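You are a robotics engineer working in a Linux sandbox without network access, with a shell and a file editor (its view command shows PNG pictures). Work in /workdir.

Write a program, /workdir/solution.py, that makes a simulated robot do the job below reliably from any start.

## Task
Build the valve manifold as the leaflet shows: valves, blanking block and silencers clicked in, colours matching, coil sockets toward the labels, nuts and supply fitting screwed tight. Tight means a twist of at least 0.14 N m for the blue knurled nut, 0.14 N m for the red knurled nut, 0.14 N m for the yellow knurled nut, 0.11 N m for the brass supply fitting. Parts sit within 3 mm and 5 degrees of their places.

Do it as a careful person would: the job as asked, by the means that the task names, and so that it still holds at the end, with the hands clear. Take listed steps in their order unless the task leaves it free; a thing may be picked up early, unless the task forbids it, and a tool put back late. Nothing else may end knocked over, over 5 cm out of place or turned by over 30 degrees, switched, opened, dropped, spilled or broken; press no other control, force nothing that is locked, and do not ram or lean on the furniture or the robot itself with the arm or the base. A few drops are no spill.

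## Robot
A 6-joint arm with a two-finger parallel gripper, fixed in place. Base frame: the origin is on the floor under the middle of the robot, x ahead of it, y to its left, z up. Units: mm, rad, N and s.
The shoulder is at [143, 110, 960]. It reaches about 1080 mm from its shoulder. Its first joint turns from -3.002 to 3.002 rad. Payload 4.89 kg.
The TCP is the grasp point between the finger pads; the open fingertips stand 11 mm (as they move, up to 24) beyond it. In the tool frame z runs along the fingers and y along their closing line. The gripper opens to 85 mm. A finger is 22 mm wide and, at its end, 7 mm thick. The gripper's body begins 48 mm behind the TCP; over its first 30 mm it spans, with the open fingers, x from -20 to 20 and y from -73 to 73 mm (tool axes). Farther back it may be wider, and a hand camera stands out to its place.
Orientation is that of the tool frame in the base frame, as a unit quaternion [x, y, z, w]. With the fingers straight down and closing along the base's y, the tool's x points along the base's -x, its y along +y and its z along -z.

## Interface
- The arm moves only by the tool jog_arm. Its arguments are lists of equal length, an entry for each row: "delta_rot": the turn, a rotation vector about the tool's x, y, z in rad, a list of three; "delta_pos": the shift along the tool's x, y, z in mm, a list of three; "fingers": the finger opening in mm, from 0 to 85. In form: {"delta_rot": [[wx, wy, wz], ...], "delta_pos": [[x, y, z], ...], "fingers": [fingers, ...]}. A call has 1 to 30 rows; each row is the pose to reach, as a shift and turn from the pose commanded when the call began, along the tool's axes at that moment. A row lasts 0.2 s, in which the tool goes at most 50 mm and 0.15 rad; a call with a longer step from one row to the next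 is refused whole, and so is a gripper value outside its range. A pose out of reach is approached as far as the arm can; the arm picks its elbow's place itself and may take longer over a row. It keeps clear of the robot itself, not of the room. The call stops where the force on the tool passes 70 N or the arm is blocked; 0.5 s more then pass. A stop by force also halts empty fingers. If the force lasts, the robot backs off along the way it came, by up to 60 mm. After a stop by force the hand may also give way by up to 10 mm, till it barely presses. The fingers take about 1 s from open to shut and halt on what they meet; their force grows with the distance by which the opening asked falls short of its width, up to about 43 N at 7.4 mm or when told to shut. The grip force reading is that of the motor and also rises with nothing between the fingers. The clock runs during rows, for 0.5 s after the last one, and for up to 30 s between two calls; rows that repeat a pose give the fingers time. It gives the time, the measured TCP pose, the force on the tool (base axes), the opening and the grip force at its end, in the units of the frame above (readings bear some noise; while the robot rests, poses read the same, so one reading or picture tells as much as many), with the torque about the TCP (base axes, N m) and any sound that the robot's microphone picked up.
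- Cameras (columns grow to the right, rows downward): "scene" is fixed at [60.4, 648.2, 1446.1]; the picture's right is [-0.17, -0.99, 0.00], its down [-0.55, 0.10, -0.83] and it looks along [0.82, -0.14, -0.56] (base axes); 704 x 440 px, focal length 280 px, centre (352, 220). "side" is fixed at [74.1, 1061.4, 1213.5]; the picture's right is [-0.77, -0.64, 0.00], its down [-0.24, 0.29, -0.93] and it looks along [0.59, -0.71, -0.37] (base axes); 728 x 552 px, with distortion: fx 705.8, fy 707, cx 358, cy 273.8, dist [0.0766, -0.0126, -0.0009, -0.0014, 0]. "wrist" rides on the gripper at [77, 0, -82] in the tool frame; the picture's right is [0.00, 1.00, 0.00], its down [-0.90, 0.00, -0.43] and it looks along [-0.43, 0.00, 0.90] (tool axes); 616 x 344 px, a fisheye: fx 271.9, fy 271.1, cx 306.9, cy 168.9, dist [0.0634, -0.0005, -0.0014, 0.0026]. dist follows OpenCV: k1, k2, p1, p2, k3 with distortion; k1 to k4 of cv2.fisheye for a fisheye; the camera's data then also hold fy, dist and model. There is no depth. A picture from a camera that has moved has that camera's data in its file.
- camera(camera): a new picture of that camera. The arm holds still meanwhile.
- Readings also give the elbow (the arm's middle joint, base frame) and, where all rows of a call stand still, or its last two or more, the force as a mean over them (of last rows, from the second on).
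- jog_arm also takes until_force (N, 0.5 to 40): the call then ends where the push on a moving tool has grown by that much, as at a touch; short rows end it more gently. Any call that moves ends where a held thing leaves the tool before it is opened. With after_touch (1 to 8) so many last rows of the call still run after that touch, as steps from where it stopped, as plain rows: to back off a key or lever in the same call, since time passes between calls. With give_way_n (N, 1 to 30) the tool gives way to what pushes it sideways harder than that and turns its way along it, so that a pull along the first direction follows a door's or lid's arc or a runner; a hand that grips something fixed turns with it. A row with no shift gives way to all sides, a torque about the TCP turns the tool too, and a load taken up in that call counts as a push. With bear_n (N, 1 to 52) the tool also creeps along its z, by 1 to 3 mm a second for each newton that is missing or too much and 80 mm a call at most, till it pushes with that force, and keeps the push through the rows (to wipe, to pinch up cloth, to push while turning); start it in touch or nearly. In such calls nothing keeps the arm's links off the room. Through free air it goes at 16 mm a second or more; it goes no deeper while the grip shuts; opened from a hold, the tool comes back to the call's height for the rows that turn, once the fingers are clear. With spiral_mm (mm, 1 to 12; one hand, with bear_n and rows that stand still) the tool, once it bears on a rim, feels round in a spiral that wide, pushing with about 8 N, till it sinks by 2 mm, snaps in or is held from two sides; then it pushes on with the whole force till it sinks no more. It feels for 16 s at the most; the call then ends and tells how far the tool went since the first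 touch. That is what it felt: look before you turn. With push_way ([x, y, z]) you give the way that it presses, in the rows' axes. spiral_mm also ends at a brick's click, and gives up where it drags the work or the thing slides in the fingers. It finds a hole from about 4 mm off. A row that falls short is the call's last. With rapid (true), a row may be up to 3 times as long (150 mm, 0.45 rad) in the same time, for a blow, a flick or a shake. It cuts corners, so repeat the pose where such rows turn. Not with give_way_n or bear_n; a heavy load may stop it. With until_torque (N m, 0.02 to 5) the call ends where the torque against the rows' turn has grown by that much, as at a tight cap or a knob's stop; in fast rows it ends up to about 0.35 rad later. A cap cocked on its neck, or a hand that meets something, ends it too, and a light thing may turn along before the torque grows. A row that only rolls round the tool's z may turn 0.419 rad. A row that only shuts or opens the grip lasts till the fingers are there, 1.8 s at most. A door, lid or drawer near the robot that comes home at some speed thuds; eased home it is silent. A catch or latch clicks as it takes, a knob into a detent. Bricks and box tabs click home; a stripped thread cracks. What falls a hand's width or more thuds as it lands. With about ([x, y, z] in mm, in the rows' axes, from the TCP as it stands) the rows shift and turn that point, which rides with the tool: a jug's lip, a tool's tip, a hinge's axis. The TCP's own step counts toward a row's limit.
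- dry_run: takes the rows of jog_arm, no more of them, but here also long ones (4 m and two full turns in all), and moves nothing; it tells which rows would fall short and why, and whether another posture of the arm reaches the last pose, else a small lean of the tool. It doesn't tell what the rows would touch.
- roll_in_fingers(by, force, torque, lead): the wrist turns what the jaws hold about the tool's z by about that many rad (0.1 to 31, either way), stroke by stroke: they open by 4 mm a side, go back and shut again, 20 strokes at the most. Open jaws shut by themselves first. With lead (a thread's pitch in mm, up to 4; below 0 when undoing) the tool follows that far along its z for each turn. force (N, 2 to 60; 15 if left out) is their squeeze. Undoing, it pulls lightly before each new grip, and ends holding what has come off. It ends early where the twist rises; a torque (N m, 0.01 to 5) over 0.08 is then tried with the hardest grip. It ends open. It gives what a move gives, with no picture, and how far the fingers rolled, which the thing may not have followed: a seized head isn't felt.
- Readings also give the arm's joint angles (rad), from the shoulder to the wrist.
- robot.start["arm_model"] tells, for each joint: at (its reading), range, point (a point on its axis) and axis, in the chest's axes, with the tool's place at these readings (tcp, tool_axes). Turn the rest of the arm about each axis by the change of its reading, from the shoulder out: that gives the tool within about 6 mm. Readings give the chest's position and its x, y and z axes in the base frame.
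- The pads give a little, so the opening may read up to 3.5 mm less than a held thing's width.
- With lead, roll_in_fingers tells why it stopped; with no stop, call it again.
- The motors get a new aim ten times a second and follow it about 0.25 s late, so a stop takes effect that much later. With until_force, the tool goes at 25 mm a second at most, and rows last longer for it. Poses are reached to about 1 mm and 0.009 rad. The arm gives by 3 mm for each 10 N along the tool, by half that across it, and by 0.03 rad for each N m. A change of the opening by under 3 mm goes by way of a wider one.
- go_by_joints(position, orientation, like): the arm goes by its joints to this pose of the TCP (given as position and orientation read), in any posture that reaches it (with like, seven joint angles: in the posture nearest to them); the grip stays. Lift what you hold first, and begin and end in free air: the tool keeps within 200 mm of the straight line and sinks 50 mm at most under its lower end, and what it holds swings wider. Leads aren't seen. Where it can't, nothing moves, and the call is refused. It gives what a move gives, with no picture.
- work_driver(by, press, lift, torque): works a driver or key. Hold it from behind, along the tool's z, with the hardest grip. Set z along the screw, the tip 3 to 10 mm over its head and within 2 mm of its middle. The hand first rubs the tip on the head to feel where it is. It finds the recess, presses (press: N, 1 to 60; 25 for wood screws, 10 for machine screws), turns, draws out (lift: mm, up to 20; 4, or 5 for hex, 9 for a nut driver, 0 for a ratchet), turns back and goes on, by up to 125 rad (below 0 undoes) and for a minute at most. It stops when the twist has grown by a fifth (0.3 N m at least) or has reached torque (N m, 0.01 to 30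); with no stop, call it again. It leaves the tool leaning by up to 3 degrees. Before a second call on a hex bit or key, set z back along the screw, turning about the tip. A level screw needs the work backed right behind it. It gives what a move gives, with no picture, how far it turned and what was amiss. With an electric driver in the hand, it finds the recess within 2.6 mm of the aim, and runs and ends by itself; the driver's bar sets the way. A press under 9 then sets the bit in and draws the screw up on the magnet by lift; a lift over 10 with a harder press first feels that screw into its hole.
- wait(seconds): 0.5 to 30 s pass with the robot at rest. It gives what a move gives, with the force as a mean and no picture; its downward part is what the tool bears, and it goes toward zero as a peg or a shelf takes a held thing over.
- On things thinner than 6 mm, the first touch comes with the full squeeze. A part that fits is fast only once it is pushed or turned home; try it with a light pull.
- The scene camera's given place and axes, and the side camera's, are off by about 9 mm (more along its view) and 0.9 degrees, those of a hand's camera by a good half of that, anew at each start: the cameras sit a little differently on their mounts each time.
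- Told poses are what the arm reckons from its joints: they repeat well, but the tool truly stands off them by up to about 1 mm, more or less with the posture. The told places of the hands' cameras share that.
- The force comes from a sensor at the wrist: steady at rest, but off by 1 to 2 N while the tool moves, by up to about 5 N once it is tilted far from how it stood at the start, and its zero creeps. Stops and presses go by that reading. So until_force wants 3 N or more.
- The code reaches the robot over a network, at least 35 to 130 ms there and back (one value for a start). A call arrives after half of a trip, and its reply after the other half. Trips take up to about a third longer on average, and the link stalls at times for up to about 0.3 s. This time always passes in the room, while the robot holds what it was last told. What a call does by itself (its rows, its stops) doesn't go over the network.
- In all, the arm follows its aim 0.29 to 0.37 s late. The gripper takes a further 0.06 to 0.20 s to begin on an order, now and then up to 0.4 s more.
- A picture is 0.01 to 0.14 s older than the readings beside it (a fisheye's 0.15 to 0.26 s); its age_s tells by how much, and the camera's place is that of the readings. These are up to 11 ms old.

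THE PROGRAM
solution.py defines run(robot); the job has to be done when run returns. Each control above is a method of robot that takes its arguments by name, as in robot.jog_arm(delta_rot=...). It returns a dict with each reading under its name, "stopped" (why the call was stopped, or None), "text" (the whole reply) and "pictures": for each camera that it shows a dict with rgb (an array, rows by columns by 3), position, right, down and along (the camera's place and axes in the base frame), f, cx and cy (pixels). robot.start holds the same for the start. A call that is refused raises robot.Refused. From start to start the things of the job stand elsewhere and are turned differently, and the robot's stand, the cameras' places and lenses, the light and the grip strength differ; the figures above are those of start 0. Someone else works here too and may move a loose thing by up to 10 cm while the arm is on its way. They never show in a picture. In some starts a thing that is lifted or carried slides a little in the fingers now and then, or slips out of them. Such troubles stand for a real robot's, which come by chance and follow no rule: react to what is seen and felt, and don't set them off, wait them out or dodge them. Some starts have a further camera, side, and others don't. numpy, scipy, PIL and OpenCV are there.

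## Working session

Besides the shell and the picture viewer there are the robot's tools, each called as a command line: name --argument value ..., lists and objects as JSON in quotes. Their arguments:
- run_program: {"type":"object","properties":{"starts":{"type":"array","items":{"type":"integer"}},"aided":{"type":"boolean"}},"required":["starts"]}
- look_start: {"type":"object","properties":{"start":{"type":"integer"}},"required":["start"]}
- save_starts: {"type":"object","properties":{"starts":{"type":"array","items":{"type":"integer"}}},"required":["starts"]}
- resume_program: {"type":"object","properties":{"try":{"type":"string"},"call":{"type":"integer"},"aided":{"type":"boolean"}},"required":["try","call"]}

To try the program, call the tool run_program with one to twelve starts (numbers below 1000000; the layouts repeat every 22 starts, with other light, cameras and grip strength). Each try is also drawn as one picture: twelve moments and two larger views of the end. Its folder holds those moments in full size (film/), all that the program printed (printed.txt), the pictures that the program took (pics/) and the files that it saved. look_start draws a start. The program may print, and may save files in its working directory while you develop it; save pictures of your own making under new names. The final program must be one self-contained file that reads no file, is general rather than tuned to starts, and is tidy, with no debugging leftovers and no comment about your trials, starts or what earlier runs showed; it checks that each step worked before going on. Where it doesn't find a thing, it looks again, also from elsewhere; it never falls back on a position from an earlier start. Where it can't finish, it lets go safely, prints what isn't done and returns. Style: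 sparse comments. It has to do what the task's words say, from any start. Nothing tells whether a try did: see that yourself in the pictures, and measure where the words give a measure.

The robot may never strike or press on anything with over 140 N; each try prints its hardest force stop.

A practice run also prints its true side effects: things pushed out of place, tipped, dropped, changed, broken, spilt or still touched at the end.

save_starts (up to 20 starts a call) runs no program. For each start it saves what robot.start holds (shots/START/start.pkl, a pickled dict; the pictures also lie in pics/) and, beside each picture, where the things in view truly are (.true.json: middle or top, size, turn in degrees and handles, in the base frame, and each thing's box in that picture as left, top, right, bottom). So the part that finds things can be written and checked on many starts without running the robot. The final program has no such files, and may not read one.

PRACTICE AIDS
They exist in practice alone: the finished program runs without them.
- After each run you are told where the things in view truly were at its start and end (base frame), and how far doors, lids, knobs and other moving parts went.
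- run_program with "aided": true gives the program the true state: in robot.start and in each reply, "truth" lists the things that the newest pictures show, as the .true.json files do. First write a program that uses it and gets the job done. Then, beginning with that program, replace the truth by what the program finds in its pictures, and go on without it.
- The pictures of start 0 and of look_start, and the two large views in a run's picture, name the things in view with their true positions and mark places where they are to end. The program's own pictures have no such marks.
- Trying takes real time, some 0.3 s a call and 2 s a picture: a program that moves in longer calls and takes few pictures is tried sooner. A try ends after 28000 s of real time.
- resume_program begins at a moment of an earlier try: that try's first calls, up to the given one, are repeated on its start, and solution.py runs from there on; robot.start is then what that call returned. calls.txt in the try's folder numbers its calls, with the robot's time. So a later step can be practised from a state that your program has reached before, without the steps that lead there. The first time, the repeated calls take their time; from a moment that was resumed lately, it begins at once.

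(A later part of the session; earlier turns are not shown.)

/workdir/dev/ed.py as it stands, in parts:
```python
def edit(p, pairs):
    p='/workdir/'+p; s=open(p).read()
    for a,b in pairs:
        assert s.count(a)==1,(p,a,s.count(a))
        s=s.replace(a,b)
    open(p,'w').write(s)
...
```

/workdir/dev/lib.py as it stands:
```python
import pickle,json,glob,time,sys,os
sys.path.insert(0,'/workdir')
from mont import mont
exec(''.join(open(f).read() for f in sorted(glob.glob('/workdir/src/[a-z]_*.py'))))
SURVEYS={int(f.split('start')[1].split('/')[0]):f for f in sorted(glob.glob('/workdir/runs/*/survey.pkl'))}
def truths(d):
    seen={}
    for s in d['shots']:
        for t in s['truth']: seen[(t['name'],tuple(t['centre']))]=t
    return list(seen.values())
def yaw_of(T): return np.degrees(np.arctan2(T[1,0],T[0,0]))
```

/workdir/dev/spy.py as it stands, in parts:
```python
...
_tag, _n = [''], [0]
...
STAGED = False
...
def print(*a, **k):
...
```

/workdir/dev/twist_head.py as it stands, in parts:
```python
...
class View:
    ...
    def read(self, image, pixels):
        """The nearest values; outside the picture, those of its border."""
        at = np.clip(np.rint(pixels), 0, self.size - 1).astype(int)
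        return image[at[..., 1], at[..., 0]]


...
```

```bash
cd /workdir && ls runs/043_start214 runs/043_start214/film; head -c 600 runs/043_start214/calls.txt; echo; sed -n '300,470p' runs/043_start214/calls.txt | cut -c1-190
```

```text
runs/043_start214:
calls.txt
film
film.png
pics
printed.txt
solution.py

runs/043_start214/film:
00_0s.png
01_28s.png
02_93s.png
03_122s.png
04_254s.png
05_341s.png
06_454s.png
07_564s.png
08_704s.png
09_874s.png
10_1238s.png
11_1524s.png
1 6.7 s jog_arm
2 6.8 s camera
3 9.8 s jog_arm
4 9.9 s camera
5 12.5 s jog_arm
6 12.6 s camera
7 15.6 s jog_arm
8 15.7 s camera
9 18.9 s jog_arm
10 19.0 s camera
11 23.6 s jog_arm
12 23.7 s camera
13 28.3 s jog_arm
14 28.4 s camera
15 31.6 s jog_arm
16 31.7 s camera
17 34.3 s jog_arm
18 34.4 s camera
19 37.4 s jog_arm
20 37.5 s camera
21 40.7 s jog_arm
22 40.9 s camera
23 45.4 s jog_arm
24 45.6 s camera
25 78.8 s jog_arm
26 79.0 s camera
27 83.8 s jog_arm
28 83.9 s camera
29 93.0 s jog_arm
30 93.1 s camera
31 94.6 s jog_arm
32 96.0 s jog_arm
33 97.3 s jog_arm
34 99.4 s jog_arm
35 101.4 s jog_a
300 915.3 s jog_arm
301 917.2 s jog_arm
302 917.4 s camera
303 920.6 s jog_arm
304 920.8 s camera
305 925.6 s jog_arm
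306 925.7 s camera
307 935.8 s jog_arm
308 936.0 s camera
309 937.5 s jog_arm
310 938.8 s jog_arm
311 940.2 s jog_arm
312 941.9 s jog_arm
313 943.7 s jog_arm
314 948.5 s jog_arm
315 949.9 s jog_arm
316 951.2 s jog_arm
317 952.5 s jog_arm
318 953.7 s jog_arm
319 955.8 s jog_arm
320 957.7 s jog_arm
321 959.3 s jog_arm
322 961.5 s jog_arm
323 964.2 s jog_arm
324 1027.2 s roll_in_fingers
325 1028.1 s jog_arm
326 1029.0 s jog_arm
327 1066.2 s roll_in_fingers
328 1067.4 s jog_arm
329 1068.3 s jog_arm
330 1114.1 s roll_in_fingers
331 1115.5 s jog_arm
332 1116.4 s jog_arm
333 1129.6 s roll_in_fingers
334 1130.5 s jog_arm
335 1131.5 s jog_arm
336 1144.0 s roll_in_fingers
337 1144.9 s jog_arm
338 1146.7 s jog_arm
339 1148.8 s jog_arm
340 1150.2 s jog_arm
341 1151.5 s jog_arm
342 1152.8 s jog_arm
343 1156.2 s jog_arm
344 1157.9 s jog_arm
345 1158.1 s camera
346 1161.8 s jog_arm
347 1161.9 s camera
348 1166.7 s jog_arm
349 1166.9 s camera
350 1175.6 s jog_arm
351 1175.7 s camera
352 1177.2 s jog_arm
353 1178.6 s jog_arm
354 1179.9 s jog_arm
355 1181.7 s jog_arm
356 1183.6 s jog_arm
357 1188.4 s jog_arm
358 1189.8 s jog_arm
359 1191.1 s jog_arm
360 1192.5 s jog_arm
361 1193.8 s jog_arm
362 1195.3 s jog_arm
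363 1212.7 s jog_arm
364 1214.8 s jog_arm
365 1218.8 s jog_arm
366 1225.1 s jog_arm
367 1226.2 s jog_arm
368 1227.5 s jog_arm
369 1229.1 s jog_arm
370 1233.3 s jog_arm
371 1233.4 s camera
372 1238.2 s jog_arm
373 1238.4 s camera
374 1248.1 s jog_arm
375 1251.9 s jog_arm
376 1252.0 s camera
377 1257.6 s jog_arm
378 1260.1 s jog_arm
379 1260.3 s camera
380 1271.0 s jog_arm
381 1271.2 s camera
382 1275.0 s jog_arm
383 1275.1 s camera
384 1280.4 s jog_arm
385 1280.5 s camera
386 1286.9 s jog_arm
387 1287.1 s camera
388 1297.1 s jog_arm
389 1302.5 s jog_arm
390 1302.6 s camera
391 1308.2 s jog_arm
392 1310.8 s jog_arm
393 1310.9 s camera
394 1319.1 s jog_arm
395 1319.2 s camera
396 1322.2 s jog_arm
397 1322.3 s camera
398 1324.9 s jog_arm
399 1325.0 s camera
400 1328.0 s jog_arm
401 1328.2 s camera
402 1331.3 s jog_arm
403 1331.5 s camera
404 1336.1 s jog_arm
405 1336.2 s camera
406 1340.8 s jog_arm
407 1340.9 s camera
408 1344.1 s jog_arm
409 1344.3 s camera
410 1346.8 s jog_arm
411 1347.0 s camera
412 1349.8 s jog_arm
413 1349.9 s camera
414 1352.9 s jog_arm
415 1353.0 s camera
416 1357.6 s jog_arm
417 1357.7 s camera
418 1370.3 s jog_arm
419 1370.4 s camera
420 1374.6 s jog_arm
421 1374.7 s camera
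422 1381.8 s jog_arm
423 1382.0 s camera
424 1383.5 s jog_arm
425 1384.8 s jog_arm
426 1386.2 s jog_arm
427 1387.9 s jog_arm
428 1390.2 s jog_arm
429 1391.5 s jog_arm
430 1392.8 s jog_arm
431 1395.8 s jog_arm
432 1396.0 s camera
433 1400.8 s jog_arm
434 1400.9 s camera
435 1410.7 s jog_arm
436 1413.2 s jog_arm
437 1413.4 s camera
438 1423.3 s jog_arm
439 1423.4 s camera
440 1429.1 s jog_arm
441 1434.4 s jog_arm
442 1434.6 s camera
443 1444.3 s jog_arm
444 1446.9 s jog_arm
445 1447.0 s camera
446 1451.8 s jog_arm
447 1451.9 s camera
448 1458.1 s jog_arm
449 1458.2 s camera
450 1463.8 s jog_arm
451 1467.6 s jog_arm
452 1467.7 s camera
453 1476.4 s jog_arm
454 1476.5 s camera
455 1482.9 s jog_arm
456 1483.1 s camera
457 1493.5 s jog_arm
458 1497.6 s jog_arm
459 1497.7 s camera
460 1500.9 s jog_arm
461 1501.1 s camera
462 1508.8 s jog_arm
463 1509.0 s camera
464 1514.8 s jog_arm
465 1516.8 s jog_arm
466 1516.9 s camera
467 1521.7 s jog_arm
468 1524.0 s jog_arm
```

```bash
cd /workdir && cat src/d_see.py
```

```text
# ---------------------------------------------------------------- finding things

# For each paint: its brightnesses, its two hues at these, and the spread of either hue.
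PALETTE = {
    GREEN: ((-0.5, 0.2), (-0.01, 0.03), (0.0, 0.01), 0.025, 0.025),
    RED: ((-0.95, -0.4, 0.0, 0.25), (0.5, 0.93, 0.93, 0.55), (0.28, 0.16, 0.12, 0.1), 0.17, 0.05),
    YELLOW: ((-0.65, -0.1, 0.25, 0.65), (0.17, 0.31, 0.3, 0.15), (-0.22, -0.64, -0.62, -0.3), 0.05, 0.13),
    BLUE: ((-0.9, -0.3, 0.1, 0.35), (-0.2, -0.28, -0.26, -0.12), (0.39, 0.49, 0.49, 0.35), 0.1, 0.055),
    CYAN: ((-0.55, -0.05, 0.3), (-0.23, -0.27, -0.13), (0.26, 0.26, 0.24), 0.07, 0.04),
    BRONZE: ((-0.65, -0.25, 0.15), (0.27, 0.37, 0.38), (-0.06, -0.15, -0.21), 0.045, 0.055),
    BRASS: ((-0.75, -0.45, -0.2, 0.35), (0.03, 0.07, 0.16, 0.17), (0.0, -0.01, -0.04, -0.04), 0.05, 0.05),
    BLACK: ((-1.1, -0.5), (0.04, 0.1), (0.29, 0.17), 0.04, 0.055),
    GREY: ((-0.5, 0.2), (0.08, 0.12), (0.15, 0.11), 0.025, 0.03),
    WHITE: ((-0.15, 0.25, 0.75), (0.1, 0.13, 0.15), (0.06, 0.07, 0.09), 0.03, 0.035),
    CREAM: ((0.0, 0.5), (0.16, 0.19), (-0.02, -0.02), 0.025, 0.025),
    METAL: ((-0.75, -0.1, 0.6), (0.08, 0.13, 0.14), (0.15, 0.11, 0.09), 0.04, 0.045),
    SLATE: ((-0.65, -0.1), (0.08, 0.13), (0.19, 0.13), 0.025, 0.03),
    PAPER: ((0.0, 0.8), (0.15, 0.15), (0.06, 0.08), 0.03, 0.035),
}
SURE = 3.0
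FREE = np.eye(6)
FLAT = FREE[[0, 1, 5]]


def likelihood(colours, paint):
    lights, reds, blues, red_spread, blue_spread = PALETTE[paint]
    red, blue, light = np.moveaxis(colours, -1, 0)
    off = (((red - np.interp(light, lights, reds)) / red_spread) ** 2
           + ((blue - np.interp(light, lights, blues)) / blue_spread) ** 2
           + ((light - np.clip(light, lights[0], lights[-1])) / 0.08) ** 2)
    scale = red_spread * blue_spread * (lights[-1] - lights[0] + 0.2)
    return np.maximum(-3.5 * np.log1p(off / 4) - np.log(scale), 0)


class Thing:
    """Something on the bench.

    rests are the ways it can lie, its usual one first. hint is the way its z points, if that is known.
    """

    def __init__(self, name, shape, paints=(), rests=(np.eye(4),), pose=None):
        self.name, self.shape, self.paints, self.rests, self.pose = name, shape, paints, rests, pose
        self.hint = np.zeros(3)

    @property
    def middle(self):
        return carry(self.pose, self.shape.middle)

    def distance(self, points):
        return self.shape.distance(carry(inverse(self.pose), points))

    def cast(self, origin, rays):
        back = inverse(self.pose)
        return self.shape.cast(carry(back, origin), rays @ back[:3, :3].T)


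class Part(Thing):
    """A piece of the kit.

    seat is its place in the manifold's frame. It first meets its guide entry mm above that,
    and can be pushed on to thread mm above it. clicks tells whether it snaps in.
    spots and grabs are where it was put and how it was reached for; a retry prefers others.
    """

    def __init__(self, name, shape, paints, seat, entry, thread=0.0, clicks=False):
        rests = [np.eye(4), turned(x=90), turned(x=180)]
        if not shape.round:
            rests += [turned(x=-90), turned(y=90), turned(y=-90)]
        rests = [posed(shape, rest, UP * height(shape, rest)) for rest in rests]
        super().__init__(name, shape, paints, rests)
        self.seat, self.entry, self.thread, self.clicks = frame(seat), entry, thread, clicks
        self.topples = shape.round and not shape.disc
        self.carried = self.placed = self.done = False
        self.spots, self.grabs = [], []


def posed(shape, turn, middle):
    return shifted(turn, middle - carry(turn, shape.middle))


def height(shape, turn):
    """How high the shape's middle is when it lies in this turn."""
    return ((shape.middle - shape.edge) @ turn[2, :3]).max()


def level(others, points):
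    """The height of what lies under the points."""
    above = points * [1, 1, 0] + UP * 2000
    depths = [other.cast(above, -UP)[0] for other in others]
    return np.maximum(2000 - np.min(depths, 0), TABLE)


def evidence(view, pixels, paints, others, distance):
    """For a grid of pixels: how much likelier each paint is than what is known to be behind."""
    rays = view.rays(pixels)
    depth, backdrop = np.full(rays.shape[:2], np.inf), np.full(rays.shape[:2], MIXED)
    for other in others:
        to = other.middle - view.eye
        outside = to @ to - other.shape.radius ** 2
        near = rays @ to > (np.sqrt(outside) if outside >= 0 else -np.inf)
        if near.any():
            t, paint = other.cast(view.eye, rays[near])
            backdrop[near] = np.where(t < depth[near], np.where(paint == PAPER, MIXED, paint), backdrop[near])
            depth[near] = np.minimum(t, depth[near])
    colours = view.read(view.colours, pixels)
    if view.likeliest is None:
        view.likeliest = np.max([likelihood(view.colours, paint) for paint in PALETTE], 0)
    likeliest = view.read(view.likeliest, pixels)
    known = np.maximum(likeliest - SURE, 0)
    for paint in np.unique(backdrop):
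        there = cv2.dilate((backdrop == paint).astype(np.uint8), np.ones((3, 3))) > 0
        likely = likeliest[there] if paint == MIXED else likelihood(colours[there], paint)
        if paint == SLATE:
            # Grey and black parts differ from this tray by their brightness alone.
            relief = colours[there, 2] - np.median(colours[backdrop == paint, 2])
            likely = likely - (relief / np.where(relief > 0, 0.17, 0.22)) ** 2
        known[there] = np.maximum(known[there], likely)
    seen = view.read(view.clear, pixels) & (depth > distance)
    # Brass mirrors what is around it, so no colour speaks much against it.
    votes = [np.clip(likelihood(colours, paint) - known, -0.4 if paint == BRASS else -SURE, SURE)
             for paint in paints]
    return np.array(votes) * seen, seen


def sights(views, point, count):
    """The nearest views that show a point."""
    showing = [view for view in views if view.read(view.clear, view.project(point))]
    return sorted(showing, key=lambda view: norm(view.eye - point))[:count]


def scores(thing, views, others, middle, turns, offsets, cells):
    """How well a thing's colours fit the views, by turn and offset: scores and qualities (up to 1)."""
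    shape = thing.shape
    turns = np.array(turns)
    total, area, weights = (np.zeros((len(turns), len(offsets))) for _ in range(3))
    for view in views:
        distance, centre = norm(middle - view.eye), view.project(middle)
        step = 2.4 * shape.radius * view.focal[0] / distance / cells
        shifts = np.rint((view.project(middle + offsets) - centre) / step).astype(int)
        pad = min(abs(shifts).max(), 2 * cells)
        shifts = np.clip(shifts, -pad, pad) + pad
        ticks = (np.arange(cells + 2 * pad) - pad - (cells - 1) / 2) * step
        pixels = centre + np.dstack(np.meshgrid(ticks, ticks))
        votes, seen = evidence(view, pixels, shape.paints, others, distance - 0.3 * shape.radius)
        stray = np.maximum(votes[[shape.paints.index(paint) for paint in thing.paints]].max(0), 0)
        rays = view.rays(pixels[pad:pad + cells, pad:pad + cells]).reshape(-1, 3)
        origins = (view.eye - middle) @ turns[:, :3, :3] + shape.middle
        paints = shape.cast(origins[:, None], rays @ turns[:, :3, :3])[1].reshape(-1, cells, cells)
        inside = paints >= 0
        around = binary_dilation(inside, np.ones((1, 3, 3)), cells // 16) & ~inside

        def summed(masks, maps):
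            windows = sliding_window_view(maps, (cells, cells), (-2, -1))[:, shifts[:, 1], shifts[:, 0]]
            return np.tensordot(np.float32(masks), np.float32(windows), ((0, 2, 3), (0, 2, 3)))

        weight = (100 / distance / cells) ** 2
        painted = [paints == paint for paint in shape.paints]
        total += weight * summed(painted + [around], np.r_[votes, [-stray / 2]])
        area += weight * summed([inside], seen[None])
        weights += weight * inside.sum((1, 2))[:, None]
    return total, total / (SURE * np.maximum(area, weights / 2) + 1e-9)


def match(thing, views, others, middle, turns, offsets, cells):
    """The best of these turns and offsets for a thing: its score, its quality and its pose."""
    total, quality = scores(thing, views, others, middle, turns, offsets, cells)
    i, k = np.unravel_index(total.argmax(), total.shape)
    return total[i, k], quality[i, k], posed(thing.shape, turns[i], middle + offsets[k])


def colour_match(thing, T, views, others):
    return match(thing, views, others, carry(T, thing.shape.middle), [turn_of(T)], np.zeros((1, 3)), 48)[:2]


def lattice(reach, count, upward=0):
    ticks = np.linspace(-reach, reach, count)
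    return np.array(list(itertools.product(ticks, ticks, ticks if upward else [0])))


def heat(paints, views, others, points):
    """How well the paints show at the points of a level grid."""
    votes, sightings = 0, 0
    for view in views:
        distance = norm(points - view.eye)
        found, seen = evidence(view, view.project(points), paints, others, distance - 25)
        votes = votes + np.maximum(found.max(0), -1) / distance ** 2
        sightings = sightings + seen / distance ** 2
    return votes / (sightings + 1e-5)


def candidates(thing, views, others, points, count):
    """The grid points over which the thing's paint shows best."""
    size = thing.shape.radius / norm(points[0, 1] - points[0, 0])
    heights = (8, 20, 32) if isinstance(thing, Part) else (thing.shape.high[2],)
    votes = np.max([cv2.GaussianBlur(heat(thing.paints, views, others, points + UP * z), (0, 0), size / 4)
                    for z in heights], 0)
    peaks = (votes > -0.5) & (votes == cv2.dilate(votes, np.ones((2 * int(size / 2 + 1) + 1,) * 2)))
    return points[peaks][np.argsort(-votes[peaks])[:count]]


def find_leaflet(views, others, bench):
    """The leaflet's pose, from the line along which it stands on the bench."""
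    xs, ys = np.meshgrid(np.arange(-570, 571, 6), np.arange(-250, 441, 6))
    points = carry(bench, np.dstack([xs, ys, 0 * xs]))
    votes = heat([PAPER], views, others, points)
    across = np.dstack(np.meshgrid(*[np.arange(-42, 43) * 6.0] * 2, [0]))
    options = []
    for yaw in range(-40, 41, 2):
        u, v, _ = np.moveaxis(across @ turned(z=yaw)[:3, :3], -1, 0)
        sheet = (abs(u) < 210) & (v > 0) & (v < 30)
        around = (abs(u) < 240) & (abs(v) < 30)
        fits = cv2.filter2D(votes, -1, 2.0 * sheet - around, borderType=cv2.BORDER_CONSTANT)
        options.append((fits.max() / sheet.sum(), yaw, points.reshape(-1, 3)[fits.argmax()]))
    score, yaw, foot = best_of(options)
    if score < 0.5:
        raise Missing('the leaflet was not found')
    T = shifted(bench @ turned(z=yaw) @ turned(x=-LEAFLET_LEAN), foot - bench[:3, 3])
    return fit(LEAFLET, T, views, others, FLAT, (8, 5, 3))[0]


def search(thing, views, others, near, rest):
    """The score and the pose of a thing that lies near a point in the given way."""
    shape = thing.shape
    spins = not shape.round or abs(rest[2, 2]) < 0.9
    turns = [turned(z=a) @ turn_of(rest) for a in (range(0, 360, 15) if spins else [0])]
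    for reach, cells, swing in ((0.7, 20, 8), (0.3, 32, 4), (0.08, 48, 0)):
        near = near * [1, 1, 0] + UP * (level(others, near + lattice(4, 3)).min() + height(shape, rest))
        score, quality, T = match(thing, views, others, near, turns, lattice(reach * shape.radius, 9), cells)
        if quality < 0:
            break
        near = carry(T, shape.middle)
        swings = [a * swing + flip for a in (0, -1, 1, -2, 2) for flip in (0, 180)]
        turns = [turned(z=a) @ turn_of(T) for a in (swings if spins and swing else [0])]
    return score, T


def fit(shape, T, views, others, moves, reaches):
    """Moves a pose onto the pictures' edges, by the given twists about the shape's middle.

    Gives the pose and the share of its outline that has an edge under it.
    """
    middle, start = carry(T, shape.middle), turn_of(T)
    give = np.r_[3, 3, 3, 0.1, 0.1, 0.1]

    def pose(x):
        twist = x @ moves * give
        return posed(shape, frame(turn=twist[3:]) @ start, middle + twist[:3])

    def misfit(x):
        T = pose(x)
        return np.concatenate([((view.project(carry(T, points)) - pixels) * normals).sum(1) * weight
                               for view, points, normals, pixels, weight in matches] + [0.3 * x])

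    x = np.zeros(len(moves))
    for reach in reaches:
        found = [(view, *edges(view, shape, pose(x), reach, others)) for view in views]
        matches = [(*matched, np.minimum(strength / 0.8, 1)) for *matched, strength in found]
        x = least_squares(misfit, x, loss='cauchy', f_scale=max(reach / 4, 0.5), max_nfev=8).x
    weights = np.concatenate([weight for *_, weight in matches])
    errors = misfit(x)[:len(weights)] / (weights + 1e-6)
    return pose(x), (weights / (1 + errors ** 2 / 0.5)).sum() / max(len(weights), 10)


def judge(thing, T, views, others, moves=FLAT):
    """Fits a pose to the edges. Gives its rank among poses, its merit (up to 1) and the pose."""
    if moves is FLAT and thing.shape.round and abs(T[2, 2]) > 0.99:
        moves = FLAT[:2]
    T, share = fit(thing.shape, T, views, others, moves, (6, 4, 2) if thing.shape.radius > 60 else (4, 3, 2))
    score, quality = colour_match(thing, T, views, others)
    points = carry(T, thing.shape.edge)
    odds = (1.07 if T[2, 2] > 0.8 else 1) * (1 + 0.25 * T[:3, 2] @ thing.hint)
    if min(other.distance(points).min() for other in others) < -5:
        odds *= 0.6 if points[:, 2].min() > TABLE - 8 else 0.2
    return max(score, 0) * share * odds, np.sqrt(max(quality, 0)) * share, T


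def best_of(options):
    return max(options, key=lambda option: option[0], default=(0, 0, None))


def is_uneven(shape, T, others):
    return np.ptp([level(others, carry(T, shape.edge) + side) for side in lattice(4, 2)]) > 1


def is_balanced(shape, T, others):
    """Whether a shape stands on level ground and would stay as it is."""
    points = carry(T, shape.edge)
    low = points[:, 2].min()
    foot = cv2.convexHull(np.float32(points[points[:, 2] < low + 2, :2]))
    return (abs(low - level(others, T[:3, 3])) < 2
            and cv2.pointPolygonTest(foot, tuple(carry(T, shape.middle)[:2]), True) > -2)


def leaning(thing, T, views, others, swings=(16, 16, 8, 4)):
    """The best pose near T for a thing that may be tilted, or else flat on one of the levels."""
    shape, middle = thing.shape, carry(T, thing.shape.middle)
    guesses = [posed(shape, turned(*a) @ turn_of(T), middle + 2 * UP) for a in lattice(swings[0], 3)]
    for swing in swings:
        turns = [turned(*a) @ turn_of(T) for a in lattice(swing, 3, True)]
        T = match(thing, views, others, carry(T, shape.middle), turns, lattice(swing / 4 + 1, 5, True), 40)[2]
    rank, merit, T = best_of(judge(thing, guess, views, others, FREE) for guess in guesses + [T])
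    middle, options = carry(T, shape.middle), []
    if shape.round:
        T = T @ frame(turn=UP * np.arctan2(-T[2, 0], T[2, 1]))
    for rest in thing.rests:
        down = T[:3, :3] @ rest[2, :3]
        if angle(down, UP) < 9:
            turn = frame(turn=unit(np.cross(down, UP)) * np.radians(angle(down, UP))) @ turn_of(T)
            for z in np.unique(level(others, carry(T, shape.edge)).round()) + height(shape, turn):
                if abs(z - middle[2]) < 2.5:
                    options.append(judge(thing, posed(shape, turn, [*middle[:2], z]), views, others))
    possible = is_uneven(shape, T, others) or (not options and is_balanced(shape, T, others))
    return best_of(options + [(0.85 * rank * possible, merit, T)])


def tumbled(part, T, views, others):
    """The best pose for a part found at T, of that one and of any other way in which it could be turned."""
    shape, middle = part.shape, carry(T, part.shape.middle)
    leans = np.degrees(np.arccos(np.linspace(-1, 1, 60)))
    spins = [0] if shape.round else range(0, 360, 30)
    turns = np.array([turned(z=137.5 * k) @ turned(y=lean) @ turned(z=spin)
                      for k, lean in enumerate(leans) for spin in spins])
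    offsets = lattice(0.3 * shape.radius, 7, True)
    total = scores(part, views, others, middle, turns, offsets, 24)[0]
    bottoms = middle[2] + offsets[:, 2] - np.array([[height(shape, turn)] for turn in turns])
    total[bottoms < TABLE - 10] = -np.inf
    options = [judge(part, T, views, others)]
    for _ in range(4):
        i, k = np.unravel_index(total.argmax(), total.shape)
        options.append(leaning(part, posed(shape, turns[i], middle + offsets[k]), views, others))
        apart = angle(turns[:, :3, :3].swapaxes(1, 2), turns[i, :3, :3].T)
        total[apart[:, 2 * shape.round:].max(1) < 45] = -np.inf
    T = best_of(options)[2]
    for flip in [turned(x=180), turned(y=180), turned(z=180)][:1 if shape.round else 3]:
        flipped = posed(shape, turn_of(T) @ flip, carry(T, shape.middle))
        options.append(leaning(part, flipped, views, others, (8, 8, 4)))
    return best_of(options)


def find(thing, views, others, points):
    """The merit and the pose of a thing's likeliest place over a grid of points."""
    shape, best = thing.shape, (0, None)
    for near in candidates(thing, views, others, points, 4):
        near_views = sights(views, near, 5)
        if not near_views or best[0] > 0.45:
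            continue
        found = [search(thing, near_views, others, near, rest) for rest in thing.rests]
        top = max(score for score, _ in found)
        poses = [T for score, T in found if score > 0.7 * top > 0]
        poses += [T @ shape.upended for T in poses if shape.disc and abs(T[2, 2]) < 0.1]
        options = [judge(thing, T, near_views, others) for T in poses]
        may_lean = isinstance(thing, Part) and any(is_uneven(shape, T, others) for *_, T in options)
        if may_lean and len(near_views) > 1:
            options += [leaning(thing, T, near_views, others) for _, merit, T in options if merit > 0.1]
        _, merit, T = best_of(options)
        if merit > best[0]:
            best = merit, T
    return best


def is_unmoved(part, view, others):
    """Whether a view shows a part where it is thought to be. A clear outline does, even under glare."""
    T, share = fit(part.shape, part.pose, [view], others, FLAT, (4, 3, 2))
    moved = norm(np.cross(carry(T, part.shape.middle) - part.middle, unit(view.eye - part.middle)))
    quality = colour_match(part, T, [view], others)[1]
    return moved < 2 and (share > 0.5 or share * np.sqrt(max(quality, 0)) > 0.1)


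def is_upended(part, views, others):
    """Whether a nut shows its collar on top. Its faint edges never fit as well as the plain top does."""
    upright, upended = (judge(part, T, views, others)[0] for T in (part.pose, part.pose @ part.shape.upended))
    return upright < 1.3 * upended


def on_guide(part, views, others, seat):
    """How far above its seat the pictures show a part on its guide, or None if it is not there."""
    views = sights(views, carry(seat, part.shape.middle), 4) or views[-1:]
    best, moves = (0, None), FREE[:3] if len(views) > 1 else FREE[2:3]
    for up in np.arange(0, part.entry + 1, 3):
        T, share = fit(part.shape, shifted(seat, up * UP), views, others, moves, (3, 2))
        off = T[:3, 3] - seat[:3, 3]
        if share > 0.33 and norm(off[:2]) < 2 and off[2] > -2.5:
            quality = colour_match(part, T, views, others)[1]
            rank = share * (1 + quality) * (1 if up else 1.2)
            if quality > (-0.1 if part.clicks else 0.15) and rank > best[0]:
                best = rank, off[2]
    return best[1]
```

```bash
cd /workdir && cat src/c_view.py | head -90; ls runs/043_start214/pics | grep png | wc -l; ls runs/043_start214/pics | grep png | sed -n '60,130p' | tr '\n' ' '; grep -n camera runs/043_start214/calls.txt | awk -F: '{print NR, $2}' | sed -n '60,100p' | tr '\n' ';'
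```

```text
# ---------------------------------------------------------------- pictures

class View:
    """A picture with its camera. mount corrects the told camera pose."""

    def __init__(self, picture, mount=np.zeros(6), hand=None, opening=85.0):
        self.rgb = np.asarray(picture['rgb'])
        self.size = np.array(self.rgb.shape[1::-1])
        self.focal = np.array([picture['f'], picture.get('fy', picture['f'])])
        self.centre = np.array([picture['cx'], picture['cy']])
        self.fisheye = picture.get('model') == 'fisheye'
        k = picture.get('dist', np.zeros(5))
        self.bulge = np.r_[k[3], k[2], k[1], k[0], 1] if self.fisheye else np.r_[k[1], k[0], 1]
        axes = np.array([picture['right'], picture['down'], picture['along']]).T
        self.told = frame(picture['position'], Rotation.from_matrix(axes).as_rotvec())
        self.hand, self.opening = hand, opening
        self.smooth = cv2.GaussianBlur(self.rgb.astype(np.float32), (0, 0), 0.7)
        self.colours = self._balanced()
        self.likeliest = None
        self.remount(mount)

    def _balanced(self):
        """Log red / green, log blue / green and log brightness, against the bench's green mat."""
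        r, g, b = np.log(self.smooth + 8).transpose(2, 0, 1)
        colours = np.dstack([r - g, b - g, (r + g + b) / 3])
        mat = (g - (r + b) / 2 > 0.08) & (abs(r - b) < 0.2)
        return colours - (np.median(colours[mat], 0) if mat.sum() > 2000 else np.float32([-0.15, -0.12, 4.7]))

    def remount(self, mount):
        self.pose = self.told @ frame(mount[:3], mount[3:])
        self.eye = self.pose[:3, 3]
        self._clear = None

    def project(self, points):
        q = (points - self.eye) @ self.pose[:3, :3]
        r = np.hypot(q[..., 0], q[..., 1]) + 1e-9
        t = np.arctan2(r, q[..., 2]) if self.fisheye else r / np.maximum(q[..., 2], 1e-3)
        return q[..., :2] * (t * np.polyval(self.bulge, t * t) / r)[..., None] * self.focal + self.centre

    def rays(self, pixels):
        m = (pixels - self.centre) / self.focal
        t = r = norm(m) + 1e-9
        for _ in range(6):
            t = r / np.polyval(self.bulge, t * t)
        t = t if self.fisheye else np.arctan(t)
        rays = np.concatenate([m * (np.sin(t) / r)[..., None], np.cos(t)[..., None]], -1)
        return rays @ self.pose[:3, :3].T

    def on_level(self, pixels, z):
        rays = self.rays(pixels)
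        return self.eye + rays * ((z - self.eye[2]) / np.minimum(rays[..., 2], -1e-3))[..., None]

    @property
    def pixels(self):
        return np.dstack(np.meshgrid(np.arange(self.size[0]), np.arange(self.size[1]))).astype(float)

    @property
    def clear(self):
        """Where the picture is not taken up by the hand or by the lens's rim."""
        if self._clear is None:
            pixels = self.pixels
            self._clear = (norm(pixels - self.centre) < 1.17 * self.focal[0]) | (not self.fisheye)
            if self.hand is not None:
                to_tool = inverse(self.hand)
                lower = slice(self.size[1] // 2, None)
                rays = self.rays(pixels[lower]) @ to_tool[:3, :3].T
                self._clear[lower] &= hand_outline(self.opening).cast(carry(to_tool, self.eye), rays)[1] < 0
            self._clear[[0, 1, -2, -1]] = self._clear[:, [0, 1, -2, -1]] = False
        return self._clear

    def read(self, image, pixels):
        """The nearest values; outside the picture, those of its border."""
        at = np.clip(np.rint(pixels), 0, self.size - 1).astype(int)
        return image[at[..., 1], at[..., 0]]


def edges(view, shape, T, reach, others=()):
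    """Matches a model's edge points with the picture's edges, within reach pixels across them.

    Gives the points, their normals in the picture, the matched pixels and the edges' strength.
    """
    points, tangents = shape.outline(carry(inverse(T), view.eye))
    world = carry(T, points)
    pixels = view.project(world)
    along = view.project(carry(T, points + 0.2 * tangents)) - pixels
    seen = view.read(view.clear, pixels) & (norm(along) > 0.02)
    for other in others:
        back = inverse(other.pose)
114
301_wrist.png 303_wrist.png 306_wrist.png 318_wrist.png 320_wrist.png 322_wrist.png 326_wrist.png 340_wrist.png 343_wrist.png 345_wrist.png 347_wrist.png 386_wrist.png 388_wrist.png 390_wrist.png 393_wrist.png 413_wrist.png 416_wrist.png 419_wrist.png 422_wrist.png 424_wrist.png 426_wrist.png 428_wrist.png 430_wrist.png 433_wrist.png 437_wrist.png 439_wrist.png 441_wrist.png 443_wrist.png 445_wrist.png 447_wrist.png 449_wrist.png 451_wrist.png 453_wrist.png 455_wrist.png 457_wrist.png 459_wrist.png 461_wrist.png 463_wrist.png 465_wrist.png 468_wrist.png 477_wrist.png 479_wrist.png 482_wrist.png 484_wrist.png 487_wrist.png 490_wrist.png 492_wrist.png 495_wrist.png 498_wrist.png 500_wrist.png 502_wrist.png 505_wrist.png 507_wrist.png 509_wrist.png 512_wrist.png 60 281 853.7 s camera;61 283 857.5 s camera;62 285 862.4 s camera;63 288 876.3 s camera;64 302 917.4 s camera;65 304 920.8 s camera;66 306 925.7 s camera;67 308 936.0 s camera;68 345 1158.1 s camera;69 347 1161.9 s camera;70 349 1166.9 s camera;71 351 1175.7 s camera;72 371 1233.4 s camera;73 373 1238.4 s camera;74 376 1252.0 s camera;75 379 1260.3 s camera;76 381 1271.2 s camera;77 383 1275.1 s camera;78 385 1280.5 s camera;79 387 1287.1 s camera;80 390 1302.6 s camera;81 393 1310.9 s camera;82 395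 1319.2 s camera;83 397 1322.3 s camera;84 399 1325.0 s camera;85 401 1328.2 s camera;86 403 1331.5 s camera;87 405 1336.2 s camera;88 407 1340.9 s camera;89 409 1344.3 s camera;90 411 1347.0 s camera;91 413 1349.9 s camera;92 415 1353.0 s camera;93 417 1357.7 s camera;94 419 1370.4 s camera;95 421 1374.7 s camera;96 423 1382.0 s camera;97 432 1396.0 s camera;98 434 1400.9 s camera;99 437 1413.4 s camera;100 439 1423.4 s camera;
```

```bash
cd /workdir && cat > /tmp/mont.py <<'E'
import sys,glob,cv2,numpy as np
run=sys.argv[1]; idx=[int(a) for a in sys.argv[2].split(',')]
fs=sorted(glob.glob(run+'/pics/*wrist.png'))
fs=[f for f in fs if not f.split('/')[-1].startswith('000')]
ims=[]
for i in idx:
    im=cv2.imread(fs[i-1]); cv2.putText(im,f'{i} {fs[i-1].split("/")[-1]}',(5,20),0,0.6,(0,255,255),2); ims.append(im)
while len(ims)%2: ims.append(0*ims[0])
cv2.imwrite('/tmp/m.png',np.vstack([np.hstack(ims[i:i+2]) for i in range(0,len(ims),2)]))
print(len(fs))
E
python /tmp/mont.py runs/043_start214 66,67,68,69,70,71,72,73
```

```text
111
```

View /tmp/m.png

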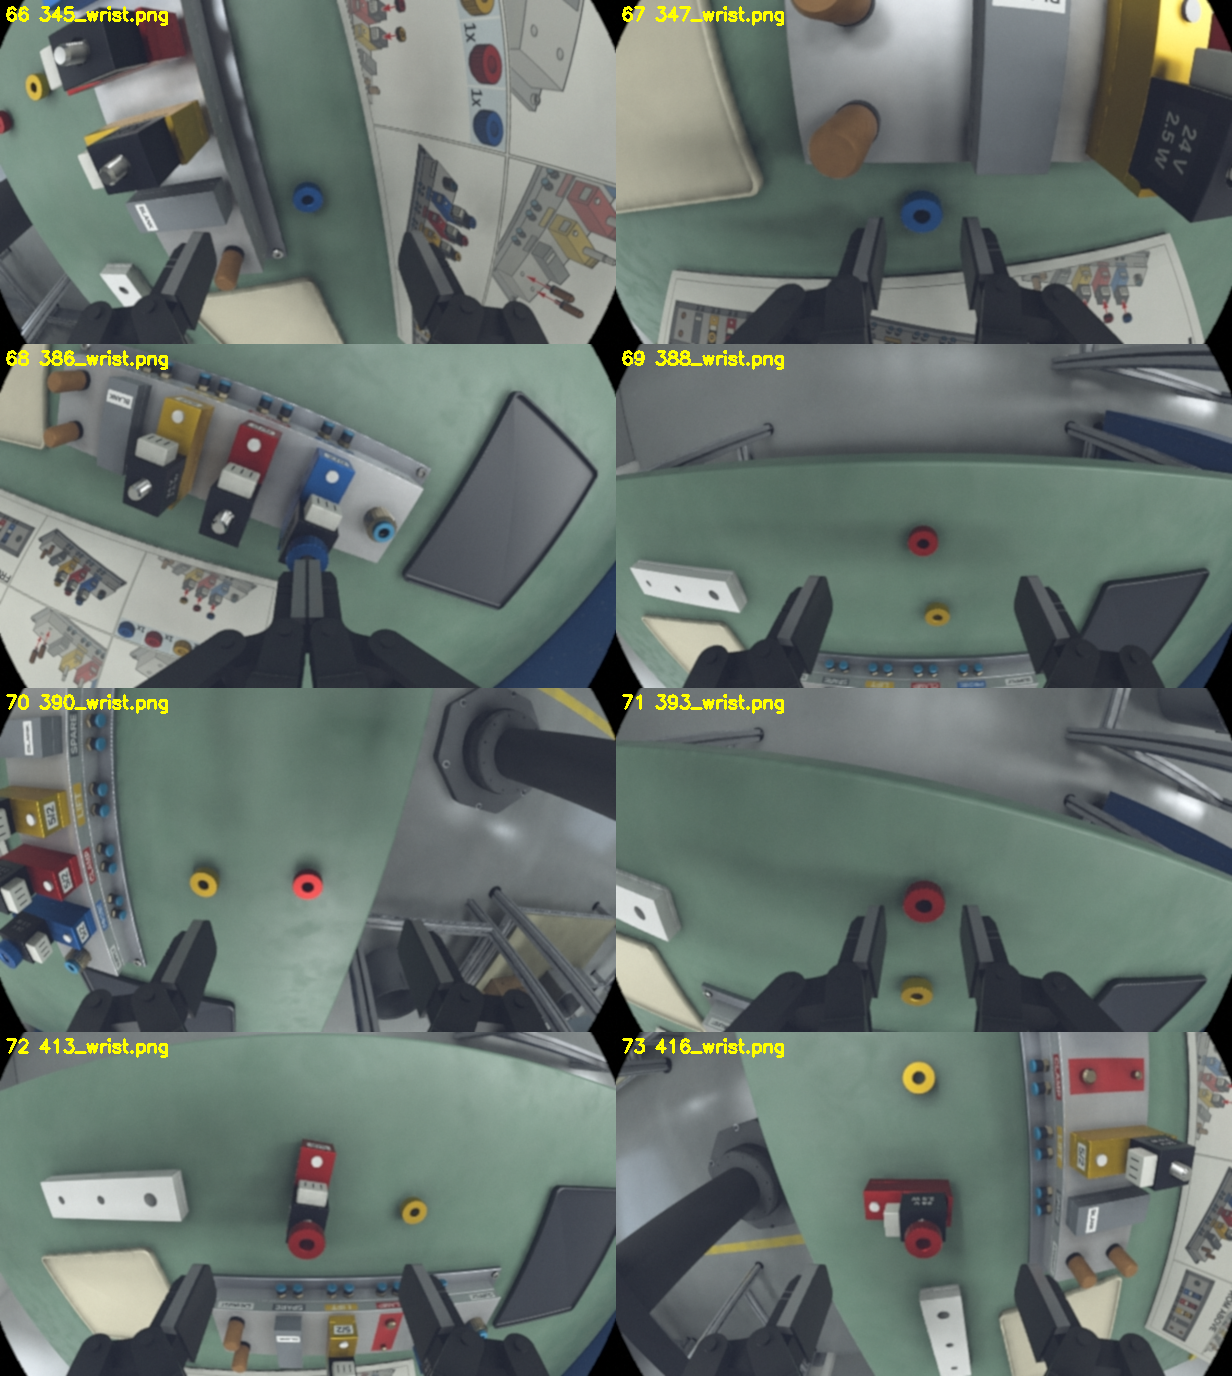

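```bash
cd /workdir && cat dev/spy.py; cat resume.sh; cat dev/rv.py; cat dev/ed.py
```

```text
# ---- development spy
import pickle as _pk, time as _tm
np.set_printoptions(legacy='1.25', suppress=True, precision=2)
_LOG = dict(views=[], truth=[])
_KEY = {'fitting': 'supply', 'valve': 'air valve', 'blanking': 'blanking', 'silencer': 'silencer', 'coil': 'solenoid', 'nut': 'knurled'}


def _true(part, at):
    w = part.name.split()
    key = 'solenoid' if w[0] == 'coil' else 'blanking' if w[0] == 'blanking' else _KEY[w[-1]]
    if key in ('air valve', 'knurled'):
        key = w[0] + ' ' + key
    c = [t for t in _LOG['truth'] if key in t['name']]
    if not c:
        return ''
    t = min(c, key=lambda t: norm(t['centre'] - at))
    return 'TRUE-est %s yaw %s tilt %s' % ((t['centre'] - at).round(1), t['yaw'], t['tilt'])


def _look(self):
    r = self.robot.camera(camera='wrist')
    class R:
        def camera(s, camera): return r
    rob, self.arm.robot = self.arm.robot, R()
    v = _look0(self)
    self.arm.robot = rob
    _LOG['truth'] = r.get('truth') or []
    _LOG['views'].append(dict(pic=r['pictures']['wrist'], hand=v.hand, w=v.opening, truth=r.get('truth'), mount=self.mount, bench=self.scene.bench,
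        things=[(t.name, t.pose, getattr(t, 'placed', None)) for t in self.scene.fixtures + self.scene.parts],
        time=self.arm.reading['time_s'], done=[p.done for p in self.scene.parts], offset=self.arm.offset, held=self.held and self.held.name, grip=self.grip, tag=_tag[-1]))
    with open('views.pkl', 'ab') as f:
        _pk.dump(_LOG['views'].pop(), f)
    _n[0] += 1
    if _n[0] > 170: raise SystemExit('too many views')
    if self.held:
        print('   held', _true(self.held, carry(self.arm.pose @ self.grip, (self.held.shape.low + self.held.shape.high) / 2)))
    return v


_tag, _n = [''], [0]
_look0, Builder.look = Builder.look, _look


def _wrap(cls, name, after):
    f = getattr(cls, name)
    def g(self, *a, **k):
        _tag.append(name); t = _tm.process_time()
        try:
            r = f(self, *a, **k)
        finally:
            _tag.pop()
        after(self, a, r, _tm.process_time() - t)
        return r
    setattr(cls, name, g)


def _pose(p):
    return 'none' if p.pose is None else '%s yaw %.1f tilt %.1f %s' % (p.middle.round(1), np.degrees(np.arctan2(p.pose[1, 0], p.pose[0, 0])), angle(p.pose[:3, 2], UP), _true(p, carry(p.pose, (p.shape.low + p.shape.high) / 2)))


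def _plan(name):
    return lambda s, a, r, t: print('  ', name, r and ('tilt %.0f' % tilt(a[0].pose @ r.grasp), r.grasp[:3, 3].round(), r.width, r.opening, r.target[:3, 3].round(), 'tilt %.0f' % tilt(r.target @ r.grasp), [b.name for b in r.blockers]), 'cpu %.1f' % t)


_wrap(Builder, 'inspect', lambda s, a, r, t: print('[v%d t%.0f] %s:' % (_n[0], s.arm.reading['time_s'], a[0].name), _pose(a[0]), 'cpu %.1f' % t))
_wrap(Builder, 'get_bearings', lambda s, a, r, t: print('missing', [p.name for p in s.scene.fixtures + s.scene.parts if p.pose is None], 'cpu %.1f' % t))
_wrap(Builder, 'take', lambda s, a, r, t: print('   took', _pose(a[0]), s.arm.width))
for _k in ('insert', 'put_down', 'survey', 'finish', 'check_all', 'tighten', 'press_home', 'recover'):
    _wrap(Builder, _k, lambda *a: None)
_wrap(Scene, 'plan_fitting', _plan('fit'))
_wrap(Scene, 'plan_move', _plan('move'))

_call0 = Arm.call


STAGED = False
_part, _stages = [None], {}
_tighten0 = Builder.tighten


def _tighten(self, part):
    _part[0] = part
    _stages.setdefault(part.name, [0.11, 0.14, 0.17] if STAGED else [])
    return _tighten0(self, part)


Builder.tighten = _tighten


def _yaws(arm):
    name = _part[0].name.split()[0]
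    tr = arm.robot.camera(camera='wrist').get('truth') or []
    at = arm.pose[:3, 3]
    return [t['yaw'] for key in (['supply'] if name == 'supply' else [name + ' knurled', name + ' air', 'solenoid']) for t in tr if key in t['name'] and norm((t['centre'] - at)[:2]) < 25]


def _call(self, control, **k):
    try:
        if control == 'roll_in_fingers':
            stages = _stages[_part[0].name]
            if stages: k['torque'] = stages[0]
            s = _call0(self, control, **k)
            if s and ('asked' in s or self.reading['fingers rolled'] < 1): print('      YAW', _part[0].name, k['torque'], 'T' if 'asked' in s else 'C', self.reading['fingers rolled'], _yaws(self))
            if stages and s and 'asked' in s:
                stages.pop(0); return None
            return s
        return _call0(self, control, **k)
    finally:
        r = self.reading
        opt = {a: b for a, b in k.items() if a in ('until_force', 'spiral_mm')}
        if control != 'jog_arm' or r['stopped'] or r.get('heard') or 'spiral_mm' in opt:
            print('     ', _tag[-1], control, opt or '', self.pose[:3, 3].round(1), r['grip_width'], r.get('fingers rolled', ''), (r['stopped'] or '')[:70], r.get('heard') or '')


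Arm.call = _call


def _echo(f):
    def g(part, *a):
        r = f(part, *a)
        print('  ', f.__name__, part.name, r if r is None else round(float(r), 1))
        return r
    return g


on_guide, is_unmoved, is_upended = _echo(on_guide), _echo(is_unmoved), _echo(is_upended)
_withdraw = Builder.withdraw


def _traced(f):
    def g(*a):
        try:
            return f(*a)
        except Failed:
            raise
        except Exception:
            import traceback; _print(traceback.format_exc()); raise
    return g


for _k in ('get_bearings', 'install', 'check_all'):
    setattr(Builder, _k, _traced(getattr(Builder, _k)))

HIDE_LEAFLET = False
if HIDE_LEAFLET:
    _fl, _once = find_leaflet, []
    def find_leaflet(*a):
        if not _once:
            _once.append(1); raise Missing('hidden')
        return _fl(*a)

_bad = [0]
_print = print


def print(*a, **k):
    t = ' '.join(str(x) for x in a).replace('array', '')
    with open('log.txt', 'a') as f: _print(t, file=f)
    if t.startswith(('Trying', 'Stopped', 'Not done', 'The manifold', 'A view')) or t.startswith('missing') and '[]' not in t: _print('v%d' % _n[0], t)
    if t.startswith('Trying again') and ('not home' in t or 'not found' in t or 'no way' in t or 'no clear' in t or 'no place' in t):
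        _bad[0] += 1
        if _bad[0] > 4: raise SystemExit('dev abort')


STRESS = 0
if STRESS:
    _insert, _rng = Builder.insert, np.random.default_rng()
    def _biased(self, part, seat):
        a = _rng.uniform(0, 7); d = (STRESS if part.shape.disc else 0) * np.array([np.cos(a), np.sin(a), 0]); print('   bias', d.round(1))
        return _insert(self, part, shifted(seat, d))
    Builder.insert = _biased

RESUME = None
if RESUME:
    def _restore(self):
        f = open('/workdir/runs/%s/views.pkl' % RESUME[0], 'rb')
        for _ in range(RESUME[1] + 1):
            r = _pk.load(f)
        fix = {'bench': BENCH, 'manifold': MANIFOLD, 'cream tray': tray(190, 150, CREAM), 'black tray': tray(170, 210, SLATE),
               'white block': Shape([box(160, 40, 0, 18, WHITE)], 6), 'leaflet': LEAFLET, 'its prop': LEAFLET_PROP}
        S = self.scene; P = {p.name: p for p in S.parts}
        self.mount, S.bench = r['mount'], r['bench']
        for n, T, placed in r['things']:
            if n in P: P[n].pose, P[n].placed, P[n].done = T, placed, placed
            else: S.fixtures.append(Thing(n, fix[n], pose=T))
        self.arm.picture()
        if r['held']:
            self.held, self.grip, self.arm.holds, self.arm.opening = P[r['held']], r['grip'], self.arm.width, 0
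    Builder.get_bearings = _restore
    _install = Builder.install
    Builder.install = lambda self, part: part.done or _install(self, part)
#!/bin/sh
# ./resume.sh RUNDIR VIEW : build with spy restoring the state of that view; prints the call number
cd /workdir; ./build.sh spy
sed -i "s/^RESUME = None/RESUME = ('$1', $2)/" solution.py
python3 - <<E
import pickle
f=open('runs/$1/views.pkl','rb')
for _ in range($2+1): r=pickle.load(f)
print(r['tag'],r['held'],r.get('time'),[l.strip() for l in open('runs/$1/calls.txt') if 'camera' in l and float(l.split()[1])>=r.get('time',0)][:1])
E
# replay helpers for runs/*/views.pkl
exec(open('/workdir/dev/lib.py').read())
np.set_printoptions(legacy='1.25',suppress=True,precision=2,linewidth=200)
def load(run,lo=0,hi=10**9):
    f=open(glob.glob(f'/workdir/runs/{run}/views.pkl')[0],'rb'); out=[]
    while len(out)<hi:
        try: r=pickle.load(f)
        except EOFError: break
        out.append(r if len(out)>=lo else None)
    return out
FIX={'bench':BENCH,'manifold':MANIFOLD,'cream tray':tray(190,150,CREAM),'black tray':tray(170,210,SLATE),'white block':Shape([box(160,40,0,18,WHITE)],6),'leaflet':LEAFLET,'its prop':LEAFLET_PROP}
_start=pickle.load(open('/workdir/shots/0/start.pkl','rb'))
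def state(r):
    S=Scene(Kinematics(_start)); S.bench=r['bench']; P={p.name:p for p in S.parts}
    for n,T,done in r['things']:
        if n in P: P[n].pose,P[n].placed=T,done
        elif n in FIX: S.fixtures.append(Thing(n,FIX[n],pose=T))
    return S,P
def view(r,mount=None): return View(r['pic'],r['mount'] if mount is None else mount,r['hand'],r['w'])
def draw(v,ths,k=2):
    im=cv2.resize(v.rgb[...,::-1],None,fx=k,fy=k,interpolation=cv2.INTER_CUBIC)
    for t in ths:
        if t.pose is None or t.shape in (BENCH,LEAFLET_PROP): continue
        p=carry(t.pose,t.shape.outline(carry(inverse(t.pose),v.eye))[0])
        for q in v.project(p): cv2.circle(im,tuple(np.clip(np.rint((q+.5)*k-.5),-9,9999).astype(int).tolist()),1 if k>2 else 0,(255,0,255),-1)
    return im
def crop(v,p,r=45,ths=(),size=300,k=4):
    c=v.project(p); R=int(r*272/norm(p-v.eye)); im=cv2.copyMakeBorder(draw(v,ths,k),900,900,900,900,0); c=(c*k+900).astype(int)
    return cv2.resize(im[c[1]-R*k:c[1]+R*k,c[0]-R*k:c[0]+R*k],(size,size))
def edit(p, pairs):
    p='/workdir/'+p; s=open(p).read()
    for a,b in pairs:
        assert s.count(a)==1,(p,a,s.count(a))
        s=s.replace(a,b)
    open(p,'w').write(s)
def between(p, a, b, new):
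    p='/workdir/'+p; s=open(p).read(); i=s.index(a); j=s.index(b,i)
    open(p,'w').write(s[:i]+new+s[j:])
```

```bash
cd /workdir && python - <<'E'
exec(open('dev/ed.py').read())
edit('dev/spy.py',[("if s and ('asked' in s or self.reading['fingers rolled'] < 1): print(","if STAGED and s and ('asked' in s or self.reading['fingers rolled'] < 1): print("),
("if control != 'jog_arm' or r['stopped'] or r.get('heard') or 'spiral_mm' in opt:","if control != 'jog_arm' or r['stopped'] or r.get('heard') or 'spiral_mm' in opt or _tag[-1] in ('insert', 'recover', 'put_down'):"),
("(r['stopped'] or '')[:70], r.get('heard') or '')","r['ft_force'], (r['stopped'] or '')[:170 if 'spiral_mm' in opt else 70], r.get('heard') or '')")])
E
./build.sh spy; cat build.sh
```

```text
1940 solution.py
#!/bin/sh
# ./build.sh [spy]
cd /workdir
cat src/[a-z]_*.py > solution.py
[ "$1" = spy ] && cat dev/spy.py >> solution.py
python3 -m py_compile solution.py && wc -l solution.py
```

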